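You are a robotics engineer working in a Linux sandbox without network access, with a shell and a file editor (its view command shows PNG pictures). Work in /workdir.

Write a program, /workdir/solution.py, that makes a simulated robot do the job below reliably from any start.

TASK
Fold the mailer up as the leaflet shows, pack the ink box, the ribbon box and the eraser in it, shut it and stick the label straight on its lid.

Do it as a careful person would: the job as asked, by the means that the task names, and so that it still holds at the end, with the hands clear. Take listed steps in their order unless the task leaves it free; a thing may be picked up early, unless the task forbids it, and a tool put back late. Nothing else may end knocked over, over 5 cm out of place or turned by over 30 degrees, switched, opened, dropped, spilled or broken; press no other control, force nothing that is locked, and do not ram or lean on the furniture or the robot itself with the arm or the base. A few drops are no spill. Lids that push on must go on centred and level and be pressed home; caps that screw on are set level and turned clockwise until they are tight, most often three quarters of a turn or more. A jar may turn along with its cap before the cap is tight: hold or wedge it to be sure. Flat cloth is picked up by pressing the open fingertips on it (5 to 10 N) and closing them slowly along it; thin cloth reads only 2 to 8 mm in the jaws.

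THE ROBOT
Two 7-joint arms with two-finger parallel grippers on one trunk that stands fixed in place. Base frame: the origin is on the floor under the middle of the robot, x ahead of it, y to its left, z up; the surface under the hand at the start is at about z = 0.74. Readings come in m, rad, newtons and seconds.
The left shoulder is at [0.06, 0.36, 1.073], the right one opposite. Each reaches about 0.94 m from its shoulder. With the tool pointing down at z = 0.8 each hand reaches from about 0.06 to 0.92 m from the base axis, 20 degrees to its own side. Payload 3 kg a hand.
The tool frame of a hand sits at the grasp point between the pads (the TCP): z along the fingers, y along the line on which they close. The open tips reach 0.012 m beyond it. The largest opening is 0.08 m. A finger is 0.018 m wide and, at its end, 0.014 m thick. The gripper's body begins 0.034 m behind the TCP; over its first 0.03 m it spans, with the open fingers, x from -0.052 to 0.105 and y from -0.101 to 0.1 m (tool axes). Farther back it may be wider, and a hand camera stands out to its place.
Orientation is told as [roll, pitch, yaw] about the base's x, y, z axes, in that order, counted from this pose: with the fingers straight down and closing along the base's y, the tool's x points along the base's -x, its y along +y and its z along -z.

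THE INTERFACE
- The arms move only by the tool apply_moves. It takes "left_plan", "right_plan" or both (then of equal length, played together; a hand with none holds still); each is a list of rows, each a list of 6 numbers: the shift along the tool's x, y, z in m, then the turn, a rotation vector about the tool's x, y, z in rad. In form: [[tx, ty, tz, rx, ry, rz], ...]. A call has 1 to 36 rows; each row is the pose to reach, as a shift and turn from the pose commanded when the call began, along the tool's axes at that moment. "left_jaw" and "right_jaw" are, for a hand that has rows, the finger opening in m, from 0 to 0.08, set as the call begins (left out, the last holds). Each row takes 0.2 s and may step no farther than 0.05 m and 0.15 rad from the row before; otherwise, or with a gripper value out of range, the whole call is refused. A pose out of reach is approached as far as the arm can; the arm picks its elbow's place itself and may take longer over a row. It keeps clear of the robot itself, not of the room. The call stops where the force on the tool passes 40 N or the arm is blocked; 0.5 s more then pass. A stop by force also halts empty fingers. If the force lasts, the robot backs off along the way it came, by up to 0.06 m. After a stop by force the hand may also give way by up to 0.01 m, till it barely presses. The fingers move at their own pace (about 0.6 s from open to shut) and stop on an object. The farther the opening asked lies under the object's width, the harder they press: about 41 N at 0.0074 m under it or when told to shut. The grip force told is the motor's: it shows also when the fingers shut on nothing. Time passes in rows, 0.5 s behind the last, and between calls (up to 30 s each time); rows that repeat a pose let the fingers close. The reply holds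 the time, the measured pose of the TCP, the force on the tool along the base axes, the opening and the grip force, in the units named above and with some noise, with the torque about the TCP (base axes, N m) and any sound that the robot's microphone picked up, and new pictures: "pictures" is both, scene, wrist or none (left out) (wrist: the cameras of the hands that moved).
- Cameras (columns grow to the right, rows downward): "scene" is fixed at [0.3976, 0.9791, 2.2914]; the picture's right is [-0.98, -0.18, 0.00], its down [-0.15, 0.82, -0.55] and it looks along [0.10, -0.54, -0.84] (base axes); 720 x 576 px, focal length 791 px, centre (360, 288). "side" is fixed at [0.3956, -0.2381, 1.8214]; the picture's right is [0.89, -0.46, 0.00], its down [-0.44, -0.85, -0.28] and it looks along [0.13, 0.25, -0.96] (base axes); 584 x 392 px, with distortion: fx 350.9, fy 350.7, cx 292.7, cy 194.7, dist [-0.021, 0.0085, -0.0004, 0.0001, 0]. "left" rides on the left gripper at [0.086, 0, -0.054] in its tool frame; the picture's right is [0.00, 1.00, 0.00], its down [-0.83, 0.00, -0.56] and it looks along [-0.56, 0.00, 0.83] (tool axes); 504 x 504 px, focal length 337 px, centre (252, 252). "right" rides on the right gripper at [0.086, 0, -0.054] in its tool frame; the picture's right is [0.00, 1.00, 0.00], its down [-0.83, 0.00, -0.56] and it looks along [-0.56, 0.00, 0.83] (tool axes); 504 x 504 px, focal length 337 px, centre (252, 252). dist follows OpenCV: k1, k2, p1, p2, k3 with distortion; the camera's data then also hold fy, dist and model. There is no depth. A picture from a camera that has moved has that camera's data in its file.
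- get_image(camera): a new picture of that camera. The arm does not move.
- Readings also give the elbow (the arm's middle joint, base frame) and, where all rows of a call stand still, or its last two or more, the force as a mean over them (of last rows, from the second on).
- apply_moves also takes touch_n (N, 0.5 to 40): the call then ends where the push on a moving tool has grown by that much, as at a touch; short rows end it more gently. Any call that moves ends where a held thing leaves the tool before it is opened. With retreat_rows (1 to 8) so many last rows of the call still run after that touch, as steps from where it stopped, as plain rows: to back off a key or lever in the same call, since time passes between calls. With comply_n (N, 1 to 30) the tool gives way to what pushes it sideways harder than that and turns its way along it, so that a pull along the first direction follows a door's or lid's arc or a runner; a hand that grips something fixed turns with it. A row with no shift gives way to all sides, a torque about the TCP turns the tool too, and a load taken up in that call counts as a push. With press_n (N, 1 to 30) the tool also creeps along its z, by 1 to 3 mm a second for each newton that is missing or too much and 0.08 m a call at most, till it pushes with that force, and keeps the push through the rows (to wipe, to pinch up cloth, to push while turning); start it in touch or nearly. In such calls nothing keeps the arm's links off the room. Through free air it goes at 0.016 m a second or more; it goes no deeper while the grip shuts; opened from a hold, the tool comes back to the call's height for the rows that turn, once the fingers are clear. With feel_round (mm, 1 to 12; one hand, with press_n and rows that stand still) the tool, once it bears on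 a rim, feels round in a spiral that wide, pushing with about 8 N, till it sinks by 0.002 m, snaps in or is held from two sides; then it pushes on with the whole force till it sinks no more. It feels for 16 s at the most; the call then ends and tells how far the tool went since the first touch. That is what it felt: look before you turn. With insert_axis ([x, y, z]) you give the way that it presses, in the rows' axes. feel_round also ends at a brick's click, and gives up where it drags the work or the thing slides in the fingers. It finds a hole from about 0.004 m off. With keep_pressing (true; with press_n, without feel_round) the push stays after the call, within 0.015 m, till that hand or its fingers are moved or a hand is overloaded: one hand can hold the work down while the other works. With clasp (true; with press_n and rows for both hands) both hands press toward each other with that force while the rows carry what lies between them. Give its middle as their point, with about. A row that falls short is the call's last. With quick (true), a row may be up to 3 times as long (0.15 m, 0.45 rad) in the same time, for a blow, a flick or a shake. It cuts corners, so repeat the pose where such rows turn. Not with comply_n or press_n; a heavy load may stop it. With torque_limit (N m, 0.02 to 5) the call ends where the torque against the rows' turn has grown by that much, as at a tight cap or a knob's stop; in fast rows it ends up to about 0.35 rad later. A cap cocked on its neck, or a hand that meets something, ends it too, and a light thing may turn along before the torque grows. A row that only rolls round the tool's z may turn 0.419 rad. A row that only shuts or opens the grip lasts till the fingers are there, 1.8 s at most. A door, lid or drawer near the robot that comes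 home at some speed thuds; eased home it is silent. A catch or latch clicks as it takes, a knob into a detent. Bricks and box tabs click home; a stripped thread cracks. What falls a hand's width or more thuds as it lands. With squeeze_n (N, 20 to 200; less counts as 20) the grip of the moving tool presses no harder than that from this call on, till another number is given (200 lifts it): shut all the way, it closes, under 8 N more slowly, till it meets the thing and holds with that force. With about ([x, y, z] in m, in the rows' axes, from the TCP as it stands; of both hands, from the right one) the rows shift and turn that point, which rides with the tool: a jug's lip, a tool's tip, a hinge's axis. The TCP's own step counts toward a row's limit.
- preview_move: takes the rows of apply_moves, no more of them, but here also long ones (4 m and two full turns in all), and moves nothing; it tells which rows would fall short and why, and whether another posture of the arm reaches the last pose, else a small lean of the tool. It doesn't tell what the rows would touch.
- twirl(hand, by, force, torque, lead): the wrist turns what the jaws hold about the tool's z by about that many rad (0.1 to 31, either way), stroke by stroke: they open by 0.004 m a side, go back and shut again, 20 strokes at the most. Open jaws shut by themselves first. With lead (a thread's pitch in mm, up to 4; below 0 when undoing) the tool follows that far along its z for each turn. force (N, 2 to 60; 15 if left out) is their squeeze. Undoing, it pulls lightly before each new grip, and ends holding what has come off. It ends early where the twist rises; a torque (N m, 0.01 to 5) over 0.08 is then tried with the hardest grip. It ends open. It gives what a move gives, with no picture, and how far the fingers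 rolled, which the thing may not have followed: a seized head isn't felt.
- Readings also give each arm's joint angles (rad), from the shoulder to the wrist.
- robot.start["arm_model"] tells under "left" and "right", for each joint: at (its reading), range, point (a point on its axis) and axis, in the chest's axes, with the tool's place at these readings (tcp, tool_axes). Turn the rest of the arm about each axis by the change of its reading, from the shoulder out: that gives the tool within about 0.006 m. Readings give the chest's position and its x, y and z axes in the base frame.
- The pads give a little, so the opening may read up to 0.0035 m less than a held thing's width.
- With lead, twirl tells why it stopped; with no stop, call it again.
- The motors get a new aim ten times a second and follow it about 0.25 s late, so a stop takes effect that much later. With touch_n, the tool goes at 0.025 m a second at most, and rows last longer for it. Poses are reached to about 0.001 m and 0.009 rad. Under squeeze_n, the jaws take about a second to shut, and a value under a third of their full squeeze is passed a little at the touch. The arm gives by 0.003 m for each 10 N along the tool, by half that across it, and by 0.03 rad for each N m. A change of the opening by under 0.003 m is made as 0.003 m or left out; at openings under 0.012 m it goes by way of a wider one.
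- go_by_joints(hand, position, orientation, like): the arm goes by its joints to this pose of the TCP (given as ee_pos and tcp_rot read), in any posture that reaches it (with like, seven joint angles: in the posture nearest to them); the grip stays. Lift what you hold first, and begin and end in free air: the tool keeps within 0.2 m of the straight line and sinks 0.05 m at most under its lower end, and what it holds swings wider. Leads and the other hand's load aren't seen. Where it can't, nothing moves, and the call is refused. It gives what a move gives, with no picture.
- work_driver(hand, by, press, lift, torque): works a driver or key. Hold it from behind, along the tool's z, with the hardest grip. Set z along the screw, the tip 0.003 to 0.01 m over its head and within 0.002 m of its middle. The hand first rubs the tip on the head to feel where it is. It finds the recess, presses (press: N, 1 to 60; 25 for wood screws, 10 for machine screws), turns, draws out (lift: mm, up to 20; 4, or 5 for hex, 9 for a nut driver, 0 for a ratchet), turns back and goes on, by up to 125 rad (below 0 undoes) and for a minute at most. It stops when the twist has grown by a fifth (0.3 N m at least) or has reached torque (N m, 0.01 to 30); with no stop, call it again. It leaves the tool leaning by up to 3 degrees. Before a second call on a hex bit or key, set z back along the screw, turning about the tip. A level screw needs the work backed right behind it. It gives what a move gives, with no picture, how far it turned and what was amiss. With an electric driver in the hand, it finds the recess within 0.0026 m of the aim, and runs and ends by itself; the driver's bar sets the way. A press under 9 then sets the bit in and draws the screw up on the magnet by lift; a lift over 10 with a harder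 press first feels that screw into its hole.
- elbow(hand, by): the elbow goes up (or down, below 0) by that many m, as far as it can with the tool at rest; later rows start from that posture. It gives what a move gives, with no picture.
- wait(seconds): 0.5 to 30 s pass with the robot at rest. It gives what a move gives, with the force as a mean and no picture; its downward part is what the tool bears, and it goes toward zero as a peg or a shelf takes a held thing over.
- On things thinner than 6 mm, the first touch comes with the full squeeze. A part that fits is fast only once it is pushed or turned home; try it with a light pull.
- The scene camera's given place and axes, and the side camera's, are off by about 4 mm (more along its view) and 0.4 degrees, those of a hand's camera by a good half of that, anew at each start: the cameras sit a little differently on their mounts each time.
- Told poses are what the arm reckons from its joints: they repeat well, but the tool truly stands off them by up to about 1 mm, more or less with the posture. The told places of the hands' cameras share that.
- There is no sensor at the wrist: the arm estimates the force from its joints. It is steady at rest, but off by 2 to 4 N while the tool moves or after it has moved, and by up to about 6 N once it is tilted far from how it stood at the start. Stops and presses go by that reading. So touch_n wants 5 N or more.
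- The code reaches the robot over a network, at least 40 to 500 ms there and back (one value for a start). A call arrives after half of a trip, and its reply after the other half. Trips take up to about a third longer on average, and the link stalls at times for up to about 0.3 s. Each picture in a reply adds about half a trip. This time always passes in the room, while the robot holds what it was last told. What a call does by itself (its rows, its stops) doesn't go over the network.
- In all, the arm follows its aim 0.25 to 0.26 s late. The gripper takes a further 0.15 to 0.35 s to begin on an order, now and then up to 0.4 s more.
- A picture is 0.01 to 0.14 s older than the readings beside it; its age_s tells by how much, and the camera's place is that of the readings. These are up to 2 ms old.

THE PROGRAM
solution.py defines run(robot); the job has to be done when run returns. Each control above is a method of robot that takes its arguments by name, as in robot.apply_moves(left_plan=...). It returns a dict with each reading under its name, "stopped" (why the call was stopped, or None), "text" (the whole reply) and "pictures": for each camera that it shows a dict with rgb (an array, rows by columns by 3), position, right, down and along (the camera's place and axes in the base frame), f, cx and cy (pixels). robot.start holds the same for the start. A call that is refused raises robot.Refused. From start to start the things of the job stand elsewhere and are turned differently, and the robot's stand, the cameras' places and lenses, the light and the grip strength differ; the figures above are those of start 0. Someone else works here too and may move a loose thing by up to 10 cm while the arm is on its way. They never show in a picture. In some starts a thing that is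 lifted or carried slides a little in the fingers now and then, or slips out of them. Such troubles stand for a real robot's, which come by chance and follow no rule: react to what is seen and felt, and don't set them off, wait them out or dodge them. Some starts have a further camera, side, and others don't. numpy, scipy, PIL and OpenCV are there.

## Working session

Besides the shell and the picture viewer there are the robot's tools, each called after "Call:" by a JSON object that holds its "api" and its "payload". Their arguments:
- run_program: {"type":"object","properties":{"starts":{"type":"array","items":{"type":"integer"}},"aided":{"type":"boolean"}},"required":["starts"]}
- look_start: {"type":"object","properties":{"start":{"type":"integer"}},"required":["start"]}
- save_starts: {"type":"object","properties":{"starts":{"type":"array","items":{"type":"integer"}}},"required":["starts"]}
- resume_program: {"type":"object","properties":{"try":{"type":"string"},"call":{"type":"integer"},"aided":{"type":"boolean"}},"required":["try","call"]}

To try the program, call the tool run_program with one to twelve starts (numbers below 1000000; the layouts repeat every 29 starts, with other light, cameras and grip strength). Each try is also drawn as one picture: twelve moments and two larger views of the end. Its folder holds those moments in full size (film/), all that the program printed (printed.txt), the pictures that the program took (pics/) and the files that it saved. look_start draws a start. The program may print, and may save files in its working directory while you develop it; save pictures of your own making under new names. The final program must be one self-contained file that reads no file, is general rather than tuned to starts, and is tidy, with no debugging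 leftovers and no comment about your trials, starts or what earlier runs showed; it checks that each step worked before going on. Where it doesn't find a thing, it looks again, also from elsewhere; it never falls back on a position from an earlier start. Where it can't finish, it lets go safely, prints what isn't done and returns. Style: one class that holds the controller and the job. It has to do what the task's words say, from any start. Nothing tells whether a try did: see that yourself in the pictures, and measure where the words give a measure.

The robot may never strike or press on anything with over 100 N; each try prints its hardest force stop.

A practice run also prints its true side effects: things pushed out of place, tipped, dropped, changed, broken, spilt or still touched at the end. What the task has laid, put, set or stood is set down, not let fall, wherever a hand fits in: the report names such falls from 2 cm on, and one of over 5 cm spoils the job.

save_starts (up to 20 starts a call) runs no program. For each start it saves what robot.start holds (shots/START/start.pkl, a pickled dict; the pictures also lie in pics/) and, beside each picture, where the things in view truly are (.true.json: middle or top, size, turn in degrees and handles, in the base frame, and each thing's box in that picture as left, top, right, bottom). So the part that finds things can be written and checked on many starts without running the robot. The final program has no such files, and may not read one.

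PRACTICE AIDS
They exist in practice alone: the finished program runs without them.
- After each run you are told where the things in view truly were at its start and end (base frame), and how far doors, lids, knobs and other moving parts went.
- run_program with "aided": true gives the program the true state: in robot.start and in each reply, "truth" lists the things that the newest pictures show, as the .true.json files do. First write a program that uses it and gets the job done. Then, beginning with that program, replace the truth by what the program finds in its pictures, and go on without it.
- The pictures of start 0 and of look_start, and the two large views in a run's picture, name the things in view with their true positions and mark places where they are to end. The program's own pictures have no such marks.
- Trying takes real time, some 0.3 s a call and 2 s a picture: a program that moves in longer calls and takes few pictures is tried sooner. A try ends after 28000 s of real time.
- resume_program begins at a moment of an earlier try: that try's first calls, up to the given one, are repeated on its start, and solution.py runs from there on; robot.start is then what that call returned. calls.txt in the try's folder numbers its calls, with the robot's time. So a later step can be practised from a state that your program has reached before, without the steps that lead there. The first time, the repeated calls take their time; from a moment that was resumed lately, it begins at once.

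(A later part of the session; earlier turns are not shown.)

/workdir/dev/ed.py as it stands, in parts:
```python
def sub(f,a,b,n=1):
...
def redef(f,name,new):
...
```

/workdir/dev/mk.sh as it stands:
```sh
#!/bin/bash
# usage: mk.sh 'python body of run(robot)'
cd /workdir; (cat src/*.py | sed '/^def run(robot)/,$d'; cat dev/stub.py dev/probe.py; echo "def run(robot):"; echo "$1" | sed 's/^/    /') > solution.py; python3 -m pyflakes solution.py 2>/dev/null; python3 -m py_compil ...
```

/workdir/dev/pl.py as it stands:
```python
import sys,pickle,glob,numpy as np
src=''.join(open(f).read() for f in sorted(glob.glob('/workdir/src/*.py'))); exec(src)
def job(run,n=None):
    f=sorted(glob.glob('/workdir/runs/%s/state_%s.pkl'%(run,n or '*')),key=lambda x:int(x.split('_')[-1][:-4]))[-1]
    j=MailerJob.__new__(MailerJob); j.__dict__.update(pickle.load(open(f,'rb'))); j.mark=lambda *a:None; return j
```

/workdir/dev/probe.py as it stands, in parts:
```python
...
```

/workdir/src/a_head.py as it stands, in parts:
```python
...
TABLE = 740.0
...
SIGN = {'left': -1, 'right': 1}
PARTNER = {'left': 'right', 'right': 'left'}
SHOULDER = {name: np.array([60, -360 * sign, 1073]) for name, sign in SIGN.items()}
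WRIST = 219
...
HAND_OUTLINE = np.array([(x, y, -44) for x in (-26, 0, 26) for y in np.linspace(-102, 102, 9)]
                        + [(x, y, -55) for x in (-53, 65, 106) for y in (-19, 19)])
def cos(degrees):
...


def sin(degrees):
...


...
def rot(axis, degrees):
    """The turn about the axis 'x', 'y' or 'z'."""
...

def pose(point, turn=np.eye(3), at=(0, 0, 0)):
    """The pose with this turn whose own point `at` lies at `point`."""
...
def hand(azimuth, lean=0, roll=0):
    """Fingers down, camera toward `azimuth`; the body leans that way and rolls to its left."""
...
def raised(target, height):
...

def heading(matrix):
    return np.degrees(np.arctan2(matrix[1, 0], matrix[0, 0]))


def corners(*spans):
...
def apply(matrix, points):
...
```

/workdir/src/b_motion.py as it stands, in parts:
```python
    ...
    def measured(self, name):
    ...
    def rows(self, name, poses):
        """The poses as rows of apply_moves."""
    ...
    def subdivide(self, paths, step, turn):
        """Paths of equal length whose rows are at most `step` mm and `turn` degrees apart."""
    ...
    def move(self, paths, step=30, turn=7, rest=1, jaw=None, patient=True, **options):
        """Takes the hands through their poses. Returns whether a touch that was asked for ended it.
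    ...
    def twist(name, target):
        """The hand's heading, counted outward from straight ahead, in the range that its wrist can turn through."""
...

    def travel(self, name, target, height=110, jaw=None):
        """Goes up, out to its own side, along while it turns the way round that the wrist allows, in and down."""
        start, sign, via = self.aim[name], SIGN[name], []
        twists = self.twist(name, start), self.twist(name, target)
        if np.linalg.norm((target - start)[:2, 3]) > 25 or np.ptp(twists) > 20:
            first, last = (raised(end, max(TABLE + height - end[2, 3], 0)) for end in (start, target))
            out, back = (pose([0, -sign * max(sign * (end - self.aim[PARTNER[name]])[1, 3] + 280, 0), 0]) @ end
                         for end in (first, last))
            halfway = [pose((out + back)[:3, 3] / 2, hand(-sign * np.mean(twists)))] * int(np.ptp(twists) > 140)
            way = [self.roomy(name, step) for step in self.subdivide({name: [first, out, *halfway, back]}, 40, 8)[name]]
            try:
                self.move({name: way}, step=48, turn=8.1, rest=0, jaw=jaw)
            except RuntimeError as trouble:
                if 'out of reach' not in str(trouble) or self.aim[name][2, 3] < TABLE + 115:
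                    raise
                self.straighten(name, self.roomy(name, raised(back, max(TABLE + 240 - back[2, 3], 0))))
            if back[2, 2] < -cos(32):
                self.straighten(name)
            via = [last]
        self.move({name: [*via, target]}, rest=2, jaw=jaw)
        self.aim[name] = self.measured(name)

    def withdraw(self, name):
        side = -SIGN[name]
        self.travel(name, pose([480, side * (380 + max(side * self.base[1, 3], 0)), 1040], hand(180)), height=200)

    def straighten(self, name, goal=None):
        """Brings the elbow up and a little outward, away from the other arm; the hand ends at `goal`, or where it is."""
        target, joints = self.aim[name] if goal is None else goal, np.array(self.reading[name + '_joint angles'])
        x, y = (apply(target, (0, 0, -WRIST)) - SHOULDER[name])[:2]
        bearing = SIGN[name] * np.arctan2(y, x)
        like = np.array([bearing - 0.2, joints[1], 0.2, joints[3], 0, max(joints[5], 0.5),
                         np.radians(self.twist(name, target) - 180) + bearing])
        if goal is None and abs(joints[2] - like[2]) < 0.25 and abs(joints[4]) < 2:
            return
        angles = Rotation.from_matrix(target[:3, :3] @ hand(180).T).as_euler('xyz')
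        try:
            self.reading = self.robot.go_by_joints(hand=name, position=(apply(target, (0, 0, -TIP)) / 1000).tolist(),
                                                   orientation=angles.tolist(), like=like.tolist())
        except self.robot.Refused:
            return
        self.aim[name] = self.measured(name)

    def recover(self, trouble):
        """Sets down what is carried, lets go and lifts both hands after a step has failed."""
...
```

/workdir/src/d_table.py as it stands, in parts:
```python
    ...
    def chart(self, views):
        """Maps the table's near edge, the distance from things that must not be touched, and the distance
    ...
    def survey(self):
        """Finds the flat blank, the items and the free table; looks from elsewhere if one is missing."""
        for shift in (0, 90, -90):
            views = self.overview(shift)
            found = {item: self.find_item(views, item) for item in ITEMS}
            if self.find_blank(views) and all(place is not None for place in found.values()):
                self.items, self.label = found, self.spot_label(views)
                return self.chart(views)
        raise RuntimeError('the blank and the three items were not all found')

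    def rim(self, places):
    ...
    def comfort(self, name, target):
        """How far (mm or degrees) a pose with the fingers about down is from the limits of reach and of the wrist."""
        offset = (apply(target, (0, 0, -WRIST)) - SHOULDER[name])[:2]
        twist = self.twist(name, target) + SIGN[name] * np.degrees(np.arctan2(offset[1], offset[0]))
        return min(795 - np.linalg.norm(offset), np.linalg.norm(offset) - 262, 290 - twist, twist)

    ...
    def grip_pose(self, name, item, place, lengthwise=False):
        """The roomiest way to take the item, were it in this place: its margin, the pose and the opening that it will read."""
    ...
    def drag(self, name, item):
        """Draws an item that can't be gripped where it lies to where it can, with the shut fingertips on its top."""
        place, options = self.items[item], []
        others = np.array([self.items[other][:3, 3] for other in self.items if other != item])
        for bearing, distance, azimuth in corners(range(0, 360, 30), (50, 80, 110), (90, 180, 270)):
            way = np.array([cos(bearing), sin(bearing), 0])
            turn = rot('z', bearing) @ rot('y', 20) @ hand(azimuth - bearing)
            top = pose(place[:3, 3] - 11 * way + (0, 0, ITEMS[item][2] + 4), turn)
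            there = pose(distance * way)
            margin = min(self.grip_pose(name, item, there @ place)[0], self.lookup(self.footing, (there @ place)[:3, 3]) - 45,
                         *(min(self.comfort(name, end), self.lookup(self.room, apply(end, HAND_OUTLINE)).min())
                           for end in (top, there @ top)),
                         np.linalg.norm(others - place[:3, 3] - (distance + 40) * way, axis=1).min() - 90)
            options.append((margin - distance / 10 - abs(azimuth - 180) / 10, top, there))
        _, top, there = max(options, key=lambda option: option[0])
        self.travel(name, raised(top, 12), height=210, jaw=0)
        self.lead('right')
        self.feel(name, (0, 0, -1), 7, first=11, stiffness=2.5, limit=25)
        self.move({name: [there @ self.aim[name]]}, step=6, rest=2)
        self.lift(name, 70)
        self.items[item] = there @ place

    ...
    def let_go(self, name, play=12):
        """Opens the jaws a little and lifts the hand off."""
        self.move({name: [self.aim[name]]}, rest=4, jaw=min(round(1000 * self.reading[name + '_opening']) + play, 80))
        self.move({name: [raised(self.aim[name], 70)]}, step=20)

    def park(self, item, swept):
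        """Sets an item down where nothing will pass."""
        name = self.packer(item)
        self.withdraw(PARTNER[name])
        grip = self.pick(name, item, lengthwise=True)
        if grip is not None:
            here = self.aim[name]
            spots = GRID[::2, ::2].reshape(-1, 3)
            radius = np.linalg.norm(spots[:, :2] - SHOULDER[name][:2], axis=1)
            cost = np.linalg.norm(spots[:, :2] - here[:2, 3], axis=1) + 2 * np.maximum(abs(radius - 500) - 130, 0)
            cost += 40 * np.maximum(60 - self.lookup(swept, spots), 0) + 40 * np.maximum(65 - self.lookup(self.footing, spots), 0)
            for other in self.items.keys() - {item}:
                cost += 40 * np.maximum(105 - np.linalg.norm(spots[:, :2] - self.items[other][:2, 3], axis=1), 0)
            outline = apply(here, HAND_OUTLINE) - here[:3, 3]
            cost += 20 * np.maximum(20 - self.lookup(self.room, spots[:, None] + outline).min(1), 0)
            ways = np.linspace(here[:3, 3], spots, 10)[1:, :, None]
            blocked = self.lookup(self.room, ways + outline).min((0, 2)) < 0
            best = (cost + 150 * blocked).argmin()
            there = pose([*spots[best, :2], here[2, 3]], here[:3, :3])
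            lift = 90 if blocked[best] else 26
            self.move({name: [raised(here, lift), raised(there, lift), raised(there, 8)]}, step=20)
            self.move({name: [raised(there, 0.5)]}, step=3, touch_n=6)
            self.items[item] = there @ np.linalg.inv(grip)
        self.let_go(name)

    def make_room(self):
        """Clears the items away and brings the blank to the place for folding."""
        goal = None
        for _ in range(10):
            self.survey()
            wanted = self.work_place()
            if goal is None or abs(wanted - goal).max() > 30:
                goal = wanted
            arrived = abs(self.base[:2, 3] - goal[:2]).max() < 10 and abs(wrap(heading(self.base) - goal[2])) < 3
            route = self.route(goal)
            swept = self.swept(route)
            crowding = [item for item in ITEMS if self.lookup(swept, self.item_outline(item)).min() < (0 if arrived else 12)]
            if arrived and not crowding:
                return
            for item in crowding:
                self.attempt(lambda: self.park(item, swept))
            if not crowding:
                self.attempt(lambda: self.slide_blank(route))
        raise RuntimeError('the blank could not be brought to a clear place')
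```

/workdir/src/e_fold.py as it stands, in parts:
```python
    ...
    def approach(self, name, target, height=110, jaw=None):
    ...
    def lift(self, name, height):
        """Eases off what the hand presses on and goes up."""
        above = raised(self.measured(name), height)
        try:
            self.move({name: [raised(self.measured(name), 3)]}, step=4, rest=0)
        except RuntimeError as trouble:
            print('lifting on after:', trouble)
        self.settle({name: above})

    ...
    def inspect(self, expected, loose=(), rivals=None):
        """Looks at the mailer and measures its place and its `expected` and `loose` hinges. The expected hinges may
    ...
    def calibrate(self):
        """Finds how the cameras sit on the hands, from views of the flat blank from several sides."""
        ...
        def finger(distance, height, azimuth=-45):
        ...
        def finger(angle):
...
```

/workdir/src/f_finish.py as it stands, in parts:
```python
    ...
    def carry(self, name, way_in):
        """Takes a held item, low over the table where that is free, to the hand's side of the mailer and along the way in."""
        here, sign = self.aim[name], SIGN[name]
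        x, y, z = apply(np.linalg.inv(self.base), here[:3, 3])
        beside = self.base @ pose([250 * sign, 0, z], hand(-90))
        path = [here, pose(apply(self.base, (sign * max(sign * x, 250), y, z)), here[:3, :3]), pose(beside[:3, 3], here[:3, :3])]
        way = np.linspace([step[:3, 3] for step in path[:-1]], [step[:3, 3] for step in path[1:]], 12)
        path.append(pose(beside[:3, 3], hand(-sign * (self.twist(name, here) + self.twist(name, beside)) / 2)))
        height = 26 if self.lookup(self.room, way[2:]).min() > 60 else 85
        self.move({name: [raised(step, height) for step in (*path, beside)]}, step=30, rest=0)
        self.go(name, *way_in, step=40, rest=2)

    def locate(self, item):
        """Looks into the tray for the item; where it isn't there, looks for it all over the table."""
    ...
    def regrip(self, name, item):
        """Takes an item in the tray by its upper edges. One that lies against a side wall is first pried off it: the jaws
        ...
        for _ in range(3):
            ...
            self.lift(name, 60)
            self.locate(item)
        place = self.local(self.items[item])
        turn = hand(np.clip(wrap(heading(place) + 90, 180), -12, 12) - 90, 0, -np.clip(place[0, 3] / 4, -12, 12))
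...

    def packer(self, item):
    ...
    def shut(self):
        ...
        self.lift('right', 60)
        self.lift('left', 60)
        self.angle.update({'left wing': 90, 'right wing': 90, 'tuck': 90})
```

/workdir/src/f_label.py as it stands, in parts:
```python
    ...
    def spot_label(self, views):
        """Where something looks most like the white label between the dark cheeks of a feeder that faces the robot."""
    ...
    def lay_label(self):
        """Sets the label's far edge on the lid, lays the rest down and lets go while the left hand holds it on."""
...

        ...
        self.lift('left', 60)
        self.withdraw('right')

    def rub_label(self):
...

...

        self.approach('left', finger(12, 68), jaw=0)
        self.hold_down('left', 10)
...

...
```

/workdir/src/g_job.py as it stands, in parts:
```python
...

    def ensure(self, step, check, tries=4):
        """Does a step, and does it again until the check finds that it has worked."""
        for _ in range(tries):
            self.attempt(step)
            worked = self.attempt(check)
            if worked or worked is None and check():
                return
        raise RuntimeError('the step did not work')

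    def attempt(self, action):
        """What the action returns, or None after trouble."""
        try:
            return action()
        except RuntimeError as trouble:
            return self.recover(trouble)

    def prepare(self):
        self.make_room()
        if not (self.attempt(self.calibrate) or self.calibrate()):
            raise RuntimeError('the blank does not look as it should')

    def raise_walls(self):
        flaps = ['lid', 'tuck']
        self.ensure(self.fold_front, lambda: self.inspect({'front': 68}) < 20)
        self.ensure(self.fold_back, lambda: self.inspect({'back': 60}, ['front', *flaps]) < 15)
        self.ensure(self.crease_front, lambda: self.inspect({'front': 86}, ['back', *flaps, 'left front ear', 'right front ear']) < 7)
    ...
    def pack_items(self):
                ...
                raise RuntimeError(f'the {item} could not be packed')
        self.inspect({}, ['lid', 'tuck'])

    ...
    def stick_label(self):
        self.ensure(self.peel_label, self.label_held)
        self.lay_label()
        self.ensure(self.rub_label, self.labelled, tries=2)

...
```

```bash
cd /workdir; sed -n 150,371p src/e_fold.py
```

```text
        def edge(distance, height):
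            return pose([-25, 51.5 + distance, height], hand(-90), (9, 0, 0))

        def about_lid(angle, radius):
            return edge(*polar(radius, angle) + (56.8, floor))

        def beneath(angle, radius, drop):
            return edge(radius * cos(angle), max(3, radius * sin(angle) - drop))

        self.approach('left', pose([-100, 240, 130], hand(-90)), jaw=0)
        self.go('left', edge(213, 60))
        self.approach('right', pose([22, -15, 100], hand(-90)), jaw=80)
        self.go('right', pose([22, -15, 14], hand(-90)))
        self.hold_down('right', 20)
        if self.angle['lid'] + self.angle['back'] < 5:
            floor, radius = self.bite('left', edge, (0, -1, 0), 206.5, 6)
            radius -= 56.8
            self.go('left', *[about_lid(angle, radius - angle / 40) for angle in (1, 2, 3, *range(4, 37, 2))], rest=0)
            self.go('left', *[about_lid(angle, radius + (36 - angle) / 3) for angle in range(34, 5, -3)], edge(215, 12), step=20)
        self.go('left', edge(213, 6), edge(211, 3), edge(206, 3), step=3)
        self.go('left', *[beneath(angle, np.interp(angle, [15, 30, 55], [205, 206.5, 208]), 17.5)
                          for angle in (5, 6, 8, 10, 12, 14, 16, 18, 21, 24, 27, 30, 35, 40, 45, 50, 55)])
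        self.go('left', *[beneath(angle, 210, 22) for angle in range(55, 24, -5)], edge(215, 60))
        self.lift('right', 90)

    def fold_back(self):
        """Swings the lid over the base, which creases the back wall."""
        self.raise_back()

        def finger(distance, height, azimuth=-45):
            return pose([-40, 51.5 + distance, height], hand(azimuth), (9, 14, 0))

        self.hold_flap('right', 12)
        self.go('left', finger(215, 50, -90), finger(212, 25, -90))
        self.go('left', *[finger(*polar(207, angle) - (0, 32), np.interp(angle, [35, 70], [-90, -45]))
                          for angle in range(18, 81, 5)])
        arc = [finger(*polar(174, angle, 1.5) + (0, 1.5)) for angle in (85, 92, 100, 110, 120, 130, 138, 145, 152, 157)]
        self.go('left', *arc, step=15, rest=2)
        self.go('left', *arc[::-2], finger(*polar(174, 70)), finger(*polar(174, 60)), finger(120, 230))
        self.lift('right', 90)
        self.angle['lid'] = 18

    def crease_front(self):
        """Presses the front wall almost flat on the base, so that it will stand upright by itself."""
        self.lead('right')

        def face(angle):
            distance, height = polar(46, angle, 1.5)
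            return pose([-30, -51.5 - distance, 1.5 + height], hand(-90, 5), (-9, 0, 0))

        above = pose([-30, -105, 100], hand(-90, 5))
        self.approach('left', above, height=190, jaw=0)
        self.hold_flap('right')
        self.go('left', *map(face, range(45, 141, 5)), step=10, rest=2)
        for angle in (148, 154, 158, 161, 164, 167):
            self.go('left', face(angle), step=2, rest=2)
            if self.tip('left')[2] < 24.3 or np.linalg.norm(self.force('left')) > 30:
                break
        self.go('left', *map(face, range(150, 59, -10)), above)
        self.lift('right', 90)
        self.angle.update({'left front ear': -20, 'right front ear': -20})

    def fold_ears(self, side):
        """Creases both ears of one side inward while the other hand holds the opposite side flap down."""
        self.lead(side)
        sweep = (0, 15, 30, 45, 60, 75, 90, 105, 120, 135, 145)

        def back_ear(angle):
            turn = (rot('x', np.interp(angle, [0, 90], [0, 5])) @ rot('y', np.interp(angle, [15, 60, 90], [30, 10, 0]))
                    @ hand(-min(angle, 90)))
            x, y = polar(np.interp(angle, [0, 90, 145], [24, 27, 28]), angle, 1.5)
            start = max(78, 60 + 40 * cos(self.angle['back']))
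            return pose([90 + x, np.interp(angle, [0, 30, 90, 135], [start, 62, 60, 61]) - y,
                         np.interp(angle, [0, 45, 90, 120], [28, 30, 25, 21])], turn, (-9, -25, 0))

        def front_ear(angle):
            azimuth = np.interp(angle, [30, 90], [-135, -90])
            x, y = polar(np.interp(angle, [0, 90, 145], [30, 32, 36]), angle, 1.5 + 9 * abs(sin(angle - azimuth)))
            return pose([90 + x, y - 54, 20], hand(azimuth), (0, -35, 0))

        self.approach(self.main, pose([200, 90, 200], hand(-20, 10)), height=190, jaw=50)
        self.hold_flap(self.other)
        self.go(self.main, *[pose(shift) @ back_ear(0) for shift in ((70, 0, 60), (40, 0, 8), (15, 0, 2), (0, 0, 0))])
        self.go(self.main, *map(back_ear, sweep), step=8, rest=2)
        self.go(self.main, back_ear(120), pose([10, -10, 10]) @ back_ear(105), pose([90, -5, 90], hand(-90, 8)), step=15)
        self.go(self.main, *[pose(shift) @ front_ear(-15) for shift in ((0, -14, 70), (0, -14, 15), (0, -14, 0))], jaw=70)
        self.go(self.main, *map(front_ear, (-15, *sweep)), step=8, rest=2)
        self.go(self.main, front_ear(120), pose([10, 0, 10]) @ front_ear(90), pose([15, 0, 70]) @ front_ear(90), step=15)
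        self.lift(self.other, 90)

    def pinch_front(self, name, target, press):
        """Comes down astride the front wall, pinches it upright and presses it onto the table."""
        if self.go(name, raised(target, 38), step=15, rest=0) or self.go(name, target, step=5, touch_n=8):
            raise RuntimeError('the mailer is not where it was seen')
        self.go(name, pose([0, -51.5 - target[1, 3], 0]) @ target, jaw=0, step=3, rest=5)
        if not 0.8 < 1000 * self.reading[name + '_opening'] < 4.5:
            raise RuntimeError('the front wall was not caught')
        self.nudge(name, (0, 0, -press), step=2, rest=2)

    def hold_front(self):
        """The other hand pinches the front wall upright and presses it down."""
        turn = hand(180, 8)
        middle = -51.5 - 25 * cos(self.angle['front'])
        self.approach(self.main, pose([215, -22, 110], hand(-90)), height=190, jaw=4)
        self.approach(self.other, pose([-66, middle, 110], turn), height=190, jaw=70)
        self.pinch_front(self.other, pose([-66, middle, 24], turn), 6)

    def fold_inner(self):
        """Lifts the inner wall by its edge and folds it back onto the outer wall."""
        def edge(distance, height, y=-22):
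            return pose([153.7 + distance, y, height], hand(-90), (0, 16, 0))

        self.go(self.main, edge(64, 80), edge(64, 30), jaw=4)
        floor, radius = self.bite(self.main, edge, (-1, 0, 0), 56.3, 8)
        self.go(self.main, *[edge(*polar(radius, angle) + (0, floor)) for angle in range(3, 52, 3)],
                *[edge(*polar(radius + (51 - angle) / 4, angle) + (0, floor)) for angle in range(48, 11, -4)],
                edge(66, 10), edge(62, 3))
        self.go(self.main, *[edge(54 * cos(angle), max(3, floor + 54 * sin(angle) - 9)) for angle in range(10, 71, 5)], step=6)
        self.go(self.main, *[edge(*polar(np.interp(angle, [70, 120], [42, 48]), angle, 3) + (-1.5, 5),
                                  np.interp(angle, [80, 130], [-22, 0])) for angle in range(76, 173, 6)], rest=2)
        self.go(self.main, *[pose([x, 0, z], hand(-90)) for x, z in ((135, 32), (158, 52), (180, 62), (182, 80))])

    @staticmethod
    def astride(x, z, roll, at=(0, 0, 0), lean=-12):
        """A pose with the jaws across the side wall, rolled outward."""
        return pose([x, -15, z], rot('y', roll) @ hand(-90, lean), at)

    def lift_outer(self):
        """Raises the outer wall by the inner one, far enough for it to stay off the table."""
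        def pinched(angle):
            roll = np.interp(angle, [10, 70], [0, 14])
            return self.astride(*polar(63.8, angle) + polar(20.5, 90 + roll) + (93.3, 1.5), -roll)

        self.go(self.main, *[self.astride(160, z, 0) for z in (80, 79, 78, 60, 35, 25, 22)], jaw=40)
        self.go(self.main, self.astride(157, 22, 0), jaw=0, rest=4)
        self.go(self.main, *map(pinched, range(4, 77, 4)))
        self.go(self.main, self.astride(113, 83, -14, (0, -10, 0)), jaw=20, rest=3)
        self.go(self.main, self.astride(140, 84, 0, (0, -25, 0)), jaw=80, step=8)

    def push_outer(self):
        """Pushes the outer wall upright with one finger, brings the other one down behind the inner wall, and ends with
        the palm over the ridge."""
        def pad(x, z, roll, gap=80, lean=-12):
            return self.astride(x, z, roll, (0, -gap / 2, 0), lean)

        upright = polar(49, 88) + (93.3, 1.5)
        self.go(self.main, pad(160, 70, 20), pad(160, 40, 35), pad(150, 23, 35), jaw=80, step=12)
        self.go(self.main, *[pad(*polar(49, angle) + (93.3, 1.5), 35) for angle in range(28, 90, 4)])
        for gap in (70, 63, 56, 50):
            self.go(self.main, pad(*upright, 36, gap), jaw=gap, step=1.5, rest=2)
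        self.go(self.main, pad(95, 44, 30, 46, -6), pad(95, 30, 26, 46, -6), pad(94, 21, 24, 46, -6), jaw=46, step=5, rest=3)

    def palm(self, *path, **options):
        """Moves the main hand's palm over the ridge; each step is (x, z, roll)."""
        self.go(self.main, *[self.astride(*step, (0, 0, -47), -6) for step in path], step=1.5, turn=2, **options)

    def steady_back(self):
        """The main hand keeps the mailer down while the other one leaves the front wall and pushes the back wall upright."""
        self.palm((92, 66, 24), (91, 62, 23), rest=2)
        self.go(self.other, pose([-66, -51.5, 24], hand(180, 8)), jaw=30, rest=4)
        self.go(self.other, pose([-66, -55, 75], hand(180, 8)), pose([-120, -55, 90], hand(180, 8)))
        self.go(self.other, pose([-230, 0, 130], hand(170, 8)), pose([-230, 140, 130], hand(120, 15)),
                pose([-85, 160, 85], hand(90, 35)), pose([-85, 115, 46], hand(90, 35)), jaw=80, rest=0)
        self.go(self.other, pose([-85, 62, 46], hand(90, 35)), step=6, rest=2)

    def latch(self, x):
        """With the ridge flipped over at x, draws the inner wall in and presses its tab into the base's slot."""
        for dx, z, gap in ((-4, 61, 24), (-1, 64, 16), (0, 66, 12), (0, 66, 8)):
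            self.palm((x + dx, z, 0), jaw=gap, rest=3)
        if not self.holds(self.main, 9):
            raise RuntimeError('the side wall did not fold over the ears')
        for z in (60, 57, 55, 53, 51, 49.5):
            self.palm((x, z, 0), rest=3)
            if 'click' in self.reading['text']:
                self.mark('click')
                break
        self.palm((x, 58, 0), jaw=30, rest=4)
        self.palm((x, 54, 0), rest=2)

    def tip_lid_back(self):
        """The other hand bends the lid backward, out of the wrists' way."""
        def finger(angle):
            y, z = polar(125, 90 - angle, -16)
            return pose([-60, 53 + y, 58 + z], hand(180))

        self.go(self.other, pose([-85, 115, 46], hand(90, 35)), pose([-85, 160, 85], hand(90, 35)),
                pose([-220, 140, 190], hand(130, 15)), pose([-200, -15, 190], hand(180)), pose([-60, -15, 190], hand(180)), jaw=0)
        self.go(self.other, *map(finger, range(-10, 71, 10)))
        self.go(self.other, *map(finger, range(60, -1, -20)), pose([-160, 0, 190], hand(180)))

    def fold_side(self, side):
        """Rolls a side flap over the ears and latches it, from as far as it has come."""
        self.lead(side)
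        self.hold_front()
        if self.angle[f'{side} outer'] < 20:
            if self.angle[f'{side} ridge'] + self.angle[f'{side} inner'] < 60:
                self.fold_inner()
            self.lift_outer()
        self.push_outer()
        if side == 'right':
            self.steady_back()
            self.palm((85, 61.5, 21), (79, 60, 10), (72, 57, 0), (67, 54, 0), (68, 54, 0), rest=2)
            self.latch(72)
            self.base = self.base @ pose([self.tip(side)[0] - 90, 0, 0])
            self.tip_lid_back()
            self.angle.update({'front': 91.5, 'back': 90, 'lid': -28})
        else:
            self.palm((92, 66, 24), (91, 61, 22), (87, 60, 10), (84, 57, 0), (82, 54, 0), rest=2)
            self.latch(90)
            self.let_go(self.other, 40)
        self.lift(side, 80)

    def side_latched(self, side):
        walls = [f'{side} {part}' for part in ('outer', 'ridge', 'inner')]
        latched = dict(zip(walls, (90, 88, 92)))
        sprung = [(0, 0, 0), (0, 0, 25), (0, 0, 80), (35, 0, 76), (50, 0, 76), (55, 25, 76), (55, 50, 76)]
        if self.inspect(latched, ['lid', 'tuck'], [dict(zip(walls, angles)) for angles in sprung]) > 20:
            self.fit(self.look(), ['front', 'back', 'lid'] * (side == 'right'))
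            return False
        self.angle.update({**latched, 'front': 91.5, 'back': 90, f'{side} front ear': 90, f'{side} back ear': 90})
        return True
```

```bash
cd /workdir; cat >> dev/probe.py <<'E'

def reachtest(j):
    j.withdraw('left'); j.withdraw('right')
    for (x,y) in ((239,-312),(230,-360),(220,-420)):
      b=np.degrees(np.arctan2(y+360,x-60)); o=''
      for lean in (25,30,35):
        for az in (0,-45,-90,-135,180,135):
            turn=rot('z',b)@rot('y',lean)@hand(az); top=pose([x-11*cos(b),y-11*sin(b),TABLE+21],turn); w=np.array([cos(b),sin(b),0])
            tw=(j.twist('right',j.aim['right'])+j.twist('right',top))/2
            path=[pose([480,-380,1000],hand(-tw)),pose(150*w+(0,0,150))@top,pose(40*w+(0,0,40))@top,top,pose(100*w)@top]
            t=j.robot.preview_move(right_plan=j.rows('right',path))['text']; m=re.search(r'row \d+: [^;]*',t)
            print(x,y,lean,az,'tw%.0f'%j.twist('right',top),m.group(0)[:90] if 'short by' in t else 'ok')
    for (x,y) in ((239,-312),(230,-360)):
        for az in (71,161,251):
            top=pose([x,y,TABLE+6],hand(az)); path=[pose([450,0,950],hand(az)),raised(top,85),top]
            t=j.robot.preview_move(left_plan=j.rows('left',path))['text']; m=re.search(r'row \d+: [^;]*',t)
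            print('left',x,y,az,m.group(0)[:90] if 'short by' in t else 'ok')
E
dev/mk.sh 'dev(robot,[reachtest],resume=("111_start24",11))'; ls runs/111_start24/state*
```

```text
runs/111_start24/state_11.pkl
runs/111_start24/state_151.pkl
runs/111_start24/state_192.pkl
runs/111_start24/state_216.pkl
runs/111_start24/state_238.pkl
runs/111_start24/state_261.pkl
runs/111_start24/state_306.pkl
runs/111_start24/state_320.pkl
runs/111_start24/state_361.pkl
runs/111_start24/state_375.pkl
runs/111_start24/state_394.pkl
runs/111_start24/state_417.pkl
runs/111_start24/state_441.pkl
runs/111_start24/state_46.pkl
runs/111_start24/state_465.pkl
runs/111_start24/state_488.pkl
runs/111_start24/state_512.pkl
runs/111_start24/state_535.pkl
runs/111_start24/state_558.pkl
runs/111_start24/state_69.pkl
runs/111_start24/state_94.pkl
```

Call:
{"api": "resume_program", "payload": {"try": "111_start24", "call": 11, "aided": true}}

```text
start 24: the program ran to its end; ended at 30 s after 65 calls; force stops 0; side effects: none; picture: runs/112_start24/film.png
truly, at the start (base frame, m): mailer middle [0.348, -0.107, 0.741], turned -74.0 degrees; ink box middle [0.369, 0.189, 0.749], turned 75.0 degrees; mailer inside top [0.352, -0.106, 0.743], turned -74.0 degrees; ribbon box middle [0.52, 0.143, 0.748], turned 113.0 degrees; eraser middle [0.239, -0.312, 0.748], turned 71.0 degrees; label middle [0.518, -0.308, 0.799], turned -70.0 degrees; label feeder middle [0.553, -0.296, 0.775], turned -70.0 degrees; mailer left lid wing middle [0.472, 0.036, 0.741], turned to 0.0 degrees (shut 90.0, open 0.0); mailer left back ear middle [0.392, 0.023, 0.741], turned to 0.0 degrees (shut 90.0, open 0.0); mailer right inner wall middle [0.4, -0.284, 0.741], turned to -0.0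 degrees (shut 90.0, open 0.0); mailer lid middle [0.501, -0.063, 0.741], turned to -0.0 degrees (shut 90.0, open 0.0); mailer tuck flap middle [0.572, -0.042, 0.741], turned to -0.0 degrees (shut 90.0, open 0.0); mailer right wall top middle [0.391, -0.255, 0.741], turned to -0.0 degrees (shut 90.0, open 0.0); mailer back wall middle [0.425, -0.084, 0.741], turned to -0.0 degrees (shut 90.0, open 0.0); mailer left outer wall middle [0.314, 0.01, 0.741], turned to -0.0 degrees (shut 90.0, open 0.0); mailer right back ear middle [0.455, -0.193, 0.741], turned to 0.0 degrees (shut 90.0, open 0.0)
truly, at the end (base frame, m): mailer middle [0.348, -0.107, 0.741], turned -74.0 degrees; ink box middle [0.369, 0.189, 0.749], turned 75.0 degrees; mailer inside top [0.352, -0.106, 0.743], turned -74.0 degrees; ribbon box middle [0.52, 0.143, 0.748], turned 113.0 degrees; eraser middle [0.239, -0.312, 0.748], turned 71.0 degrees; label middle [0.518, -0.308, 0.799], turned -70.0 degrees; label feeder middle [0.553, -0.296, 0.775], turned -70.0 degrees; mailer right inner wall middle [0.4, -0.284, 0.741], turned to -0.0 degrees (shut 90.0, open 0.0); mailer right wall top middle [0.391, -0.255, 0.741], turned to -0.0 degrees (shut 90.0, open 0.0); mailer right outer wall middle [0.382, -0.224, 0.741], turned to -0.0 degrees (shut 90.0, open 0.0); mailer right back ear middle [0.455, -0.193, 0.741], turned to 0.0 degrees (shut 90.0, open 0.0); mailer right front ear middle [0.304, -0.237, 0.741], turned to -0.0 degrees (shut 90.0, open 0.0)
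truly, parts that move: mailer left lid wing turns from 90 (shut) to 0 (open) degrees: 0 at the start, 0 to 0 on the way, 0 at the end; mailer left back ear turns from 90 (shut) to 0 (open) degrees: 0 at the start, 0 to 0 on the way, 0 at the end; mailer right inner wall turns from 90 (shut) to 0 (open) degrees: -0 at the start, -0 to -0 on the way, -0 at the end; mailer lid turns from 90 (shut) to 0 (open) degrees: -0 at the start, -0 to -0 on the way, -0 at the end; mailer tuck flap turns from 90 (shut) to 0 (open) degrees: -0 at the start, -0 to -0 on the way, -0 at the end; mailer right wall top turns from 90 (shut) to 0 (open) degrees: -0 at the start, -0 to -0 on the way, -0 at the end; mailer back wall turns from 90 (shut) to 0 (open) degrees: -0 at the start, -0 to -0 on the way, -0 at the end; mailer left outer wall turns from 90 (shut) to 0 (open) degrees: -0 at the start, -0 to -0 on the way, -0 at the end
239 -312 25 0 tw-15 row 3: joint 2, 7 at its end (1 is at the shoulder)
239 -312 25 -45 tw27 ok
239 -312 25 -90 tw75 ok
239 -312 25 -135 tw123 ok
239 -312 25 180 tw165 ok
239 -312 25 135 tw207 ok
239 -312 30 0 tw-15 row 3: joint 2, 7 at its end (1 is at the shoulder)
239 -312 30 -45 tw26 ok
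239 -312 30 -90 tw75 ok
239 -312 30 -135 tw124 ok
239 -312 30 180 tw165 ok
239 -312 30 135 tw206 ok
239 -312 35 0 tw-15 row 3: joint 2, 7 at its end (1 is at the shoulder)
239 -312 35 -45 tw24 ok
239 -312 35 -90 tw75 ok
239 -312 35 -135 tw126 ok
239 -312 35 180 tw165 ok
239 -312 35 135 tw204 ok
230 -360 25 0 tw0 row 3: joint 2, 7 at its end (1 is at the shoulder)
230 -360 25 -45 tw42 ok
230 -360 25 -90 tw90 ok
230 -360 25 -135 tw138 ok
230 -360 25 180 tw180 ok
230 -360 25 135 tw222 ok
230 -360 30 0 tw0 row 3: joint 2, 7 at its end (1 is at the shoulder)
230 -360 30 -45 tw41 ok
230 -360 30 -90 tw90 ok
230 -360 30 -135 tw139 ok
230 -360 30 180 tw180 ok
230 -360 30 135 tw221 ok
230 -360 35 0 tw0 row 3: joint 2, 7 at its end (1 is at the shoulder)
230 -360 35 -45 tw39 ok
230 -360 35 -90 tw90 ok
230 -360 35 -135 tw141 ok
230 -360 35 180 tw180 ok
230 -360 35 135 tw219 ok
220 -420 25 0 tw21 row 4: joint 4, 7 at its end (1 is at the shoulder)
220 -420 25 -45 tw63 ok
220 -420 25 -90 tw111 ok
220 -420 25 -135 tw158 ok
220 -420 25 180 tw201 ok
220 -420 25 135 tw243 ok
220 -420 30 0 tw21 ok
220 -420 30 -45 tw61 ok
220 -420 30 -90 tw111 ok
220 -420 30 -135 tw160 ok
220 -420 30 180 tw201 ok
220 -420 30 135 tw241 ok
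220 -420 35 0 tw21 ok
220 -420 35 -45 tw60 ok
220 -420 35 -90 tw111 ok
220 -420 35 -135 tw161 ok
220 -420 35 180 tw201 ok
220 -420 35 135 tw240 ok
left 239 -312 71 row 2: the arm would meet the other arm
left 239 -312 161 row 2: the arm would meet the other arm
left 239 -312 251 row 2: the arm would meet the other arm
left 230 -360 71 row 2: the arm would meet the other arm
left 230 -360 161 row 2: the arm would meet the other arm
left 230 -360 251 row 2: the arm would meet the other arm
```

```bash
cd /workdir/dev; cat > /tmp/e1.py <<'E'
from ed import *
redef('b','roomy','''
    @staticmethod
    def wrist_room(name, target):
        """How much nearer to the shoulder the wrist could come in this pose."""
        offset = apply(target, (0, 0, -WRIST)) - SHOULDER[name]
        along = offset @ target[:3, 2]
        return np.hypot(along, np.sqrt(offset @ offset - along ** 2) - 88) - 211

    def roomy(self, name, target):
        """The pose, shifted ahead as far as it takes to keep the wrist off the shoulder."""
        while self.wrist_room(name, target) < 8:
            target = pose([2, 0, 0]) @ target
        return target

    def glide(self, name, path, step=40, **options):
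        """Moves a hand through free air, swerving from the path where that passes too near the shoulder."""
        way = [self.roomy(name, row) for row in self.subdivide({name: path}, step, 8)[name]]
        self.move({name: way or [self.aim[name]]}, step=1.2 * step, turn=8.1, **options)
''')
redef('b','travel','''
    def travel(self, name, target, height=110, jaw=None):
        """Goes up, out to its own side, along while it turns the way round that the wrist allows, in and down.
        An arm that has wound itself up on the way is unwound high above the table."""
        start, sign, via = self.aim[name], SIGN[name], []
        twists = self.twist(name, start), self.twist(name, target)
        if np.linalg.norm((target - start)[:2, 3]) > 25 or np.ptp(twists) > 20:
            first, last = (at_least(end, height) for end in (start, target))
            out, back = (pose([0, -sign * max(sign * (end - self.aim[PARTNER[name]])[1, 3] + 280, 0), 0]) @ end
                         for end in (first, last))
            halfway = [pose((out + back)[:3, 3] / 2, hand(-sign * np.mean(twists)))] * int(np.ptp(twists) > 140)
            aloft = pose([530, -sign * max(380, -sign * back[1, 3]), TABLE + 340], back[:3, :3])
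            upright = back[2, 2] < -cos(32)
            try:
                self.glide(name, [first, out, *halfway, back], rest=0, jaw=jaw)
                wound = upright and (np.abs(self.reading[name + '_joint angles'])[[2, 4]] > (1.3, 2)).any()
                if wound:
                    self.glide(name, [at_least(back, 340), aloft], rest=0)
            except RuntimeError as trouble:
                wound = 'out of reach' in str(trouble) and self.aim[name][2, 3] > TABLE + 115
                if not wound:
                    raise
            if wound:
                self.straighten(name, aloft)
                self.glide(name, [at_least(back, 340), back], rest=0)
            elif upright:
                self.straighten(name)
            via = [last]
        self.glide(name, [*via, target], step=30, rest=2, jaw=jaw)
        self.aim[name] = self.measured(name)
''')
sub('b',"if goal is None and abs(joints[2] - like[2]) < 0.25 and abs(joints[4]) < 2:","if goal is None and abs(joints[2] - like[2]) < 0.25:")
sub('a','''def heading(matrix):''','''def at_least(target, height):
    """The pose, raised to this height over the table if it is lower."""
    return raised(target, max(TABLE + height - target[2, 3], 0))


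def heading(matrix):''')
sub('d',"return min(795 - np.linalg.norm(offset), np.linalg.norm(offset) - 262, 290 - twist, twist)",
        "return min(795 - np.linalg.norm(offset), self.wrist_room(name, raised(target, 25)), 290 - twist, twist)")
sub('d',"self.move({name: [raised(self.aim[name], 70)]}, step=20)","self.glide(name, [raised(self.aim[name], 70)], step=20)")
sub('d',"self.move({name: [raised(here, lift), raised(there, lift), raised(there, 8)]}, step=20)","self.glide(name, [raised(here, lift), raised(there, lift), raised(there, 8)], step=20)")
sub('f',"self.move({name: [raised(step, height) for step in (*path, beside)]}, step=30, rest=0)","self.glide(name, [raised(step, height) for step in (*path, beside)], step=30, rest=0)")
sub('e',"above = raised(self.measured(name), height)","above = self.roomy(name, raised(self.measured(name), height))")
sub('d',"for bearing, distance, azimuth in corners(range(0, 360, 30), (50, 80, 110), (90, 180, 270)):","for bearing, distance, azimuth, lean in corners(range(0, 360, 30), (50, 80, 110, 140), (90, 180, 270), (20, 30)):")
sub('d',"turn = rot('z', bearing) @ rot('y', 20) @ hand(azimuth - bearing)","turn = rot('z', bearing) @ rot('y', lean) @ hand(azimuth - bearing)")
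sub('d',"options.append((margin - distance / 10 - abs(azimuth - 180) / 10, top, there))","low = min(apply(top, HAND_OUTLINE)[:, 2].min() - TABLE - 20, 0)\n            options.append((margin + low - (distance + abs(azimuth - 180) + lean) / 10, top, there))")
sub('d','''                self.items, self.label = found, self.spot_label(views)
                return self.chart(views)
''','''                self.items, self.label = found, self.spot_label(views)
                self.chart(views)
                return True
''')
sub('d','''            self.survey()
            wanted''','''            self.persist(self.survey)
            wanted''')
redef('g','ensure','''
    def ensure(self, step, check, tries=4):
        """Does a step, and does it again until the check finds that it has worked."""
        for _ in range(tries):
            self.attempt(step)
            if self.persist(check):
                return
        raise RuntimeError('the step did not work')
''')
redef('g','attempt','''
    def attempt(self, action):
        """Does something that may fail."""
        try:
            action()
        except RuntimeError as trouble:
            self.recover(trouble)

    def persist(self, action):
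        """What the action returns, after a second go if there was trouble."""
        try:
            return action()
        except RuntimeError as trouble:
            self.recover(trouble)
        return action()
''')
sub('d','''                self.chart(views)
                return True
''','''                return self.chart(views)
''')
sub('g',"if not (self.attempt(self.calibrate) or self.calibrate()):","if not (self.persist(self.calibrate) or self.calibrate()):")
sub('g',"                self.locate(item)\n","                self.persist(lambda: self.locate(item))\n")
sub('g',"        self.inspect({}, ['lid', 'tuck'])","        self.persist(lambda: self.inspect({}, ['lid', 'tuck']))")
sub('g',"        self.lay_label()\n","        self.attempt(self.lay_label)\n")
sub('l',"        self.lift('left', 60)\n        self.withdraw('right')\n","        self.lift('left', 60)\n")
sub('l',"        self.approach('left', finger(12, 68), jaw=0)","        self.withdraw('right')\n        self.approach('left', finger(12, 68), jaw=0)")
E
python3 /tmp/e1.py 2>&1 || PYTHONPATH=. python3 /tmp/e1.py; cd ..; grep -n "attempt(" src/*.py; dev/mk.sh 'dev(robot,["work()"])'
cd dev; cat > t4.py <<'E'
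from pl import *
for run,n,item in(('111_start24',441,'eraser'),('108_start22',None,'eraser'),('108_start7',None,'ink box'),('108_start7',None,'eraser'),('108_start22',None,'ink box'),('111_start27',None,'eraser')):
    if n is None: n=sorted(int(f.split('_')[-1][:-4]) for f in glob.glob('/workdir/runs/%s/state_*.pkl'%run))[1]
    j=job(run,n); name=j.packer(item); print(run,item,j.items[item][:2,3].round(),'margin %.0f'%j.grip_pose(name,item,j.items[item])[0],'%.0f'%j.grip_pose(name,item,j.items[item],True)[0])
    class Stop(Exception): pass
    def travel(name,t,**k):
        print('  top',t[:3,3].round(),'axis',t[:3,2].round(2),'tw %.0f room %.0f low %.0f'%(j.twist(name,t),j.wrist_room(name,t),apply(t,HAND_OUTLINE)[:,2].min()-752)); j.aim[name]=t
    j.travel=travel; j.feel=j.move=j.lift=lambda *a,**k:None
    j.drag(name,item); print('  ->',j.items[item][:2,3].round(),'margin %.0f'%j.grip_pose(name,item,j.items[item])[0])
E
time python3 t4.py
```

```text
Traceback (most recent call last):
  File "/tmp/e1.py", line 1, in <module>
    from ed import *
ModuleNotFoundError: No module named 'ed'
src/d_table.py:325:                self.attempt(lambda: self.park(item, swept))
src/d_table.py:327:                self.attempt(lambda: self.slide_blank(route))
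src/g_job.py:7:            self.attempt(step)
src/g_job.py:12:    def attempt(self, action):
src/g_job.py:50:                self.attempt(lambda: self.pack(item))
src/g_job.py:64:        self.attempt(self.lay_label)
111_start24 eraser [ 239. -308.] margin -82 -82
  top [ 230. -314.  773.] axis [-0.43 -0.25 -0.87] tw 177 room 6 low 22
  -> [ 335. -253.] margin 12
108_start22 eraser [ 283. -267.] margin -25 -25
  top [ 274. -273.  773.] axis [-0.43 -0.25 -0.87] tw 177 room 61 low 22
  -> [ 353. -227.] margin 20
108_start7 ink box [420. 344.] margin 20 20
  top [410. 339. 774.] axis [-0.3  -0.17 -0.94] tw 182 room 127 low 38
  -> [463. 369.] margin 20
108_start7 eraser [ 410. -480.] margin 20 20
  top [ 410. -469.  773.] axis [ 0.    0.34 -0.94] tw 180 room 108 low 27
  -> [ 410. -530.] margin 20
108_start22 ink box [430. 370.] margin 20 20
  top [420. 364. 774.] axis [-0.3  -0.17 -0.94] tw 182 room 139 low 38
  -> [473. 395.] margin 20
111_start27 eraser [ 360. -240.] margin 20 20
  top [ 366. -250.  773.] axis [ 0.17 -0.3  -0.94] tw 182 room 39 low 28
  -> [ 335. -197.] margin 20
real	0m3.531s
user	0m3.596s
sys	0m0.084s
```

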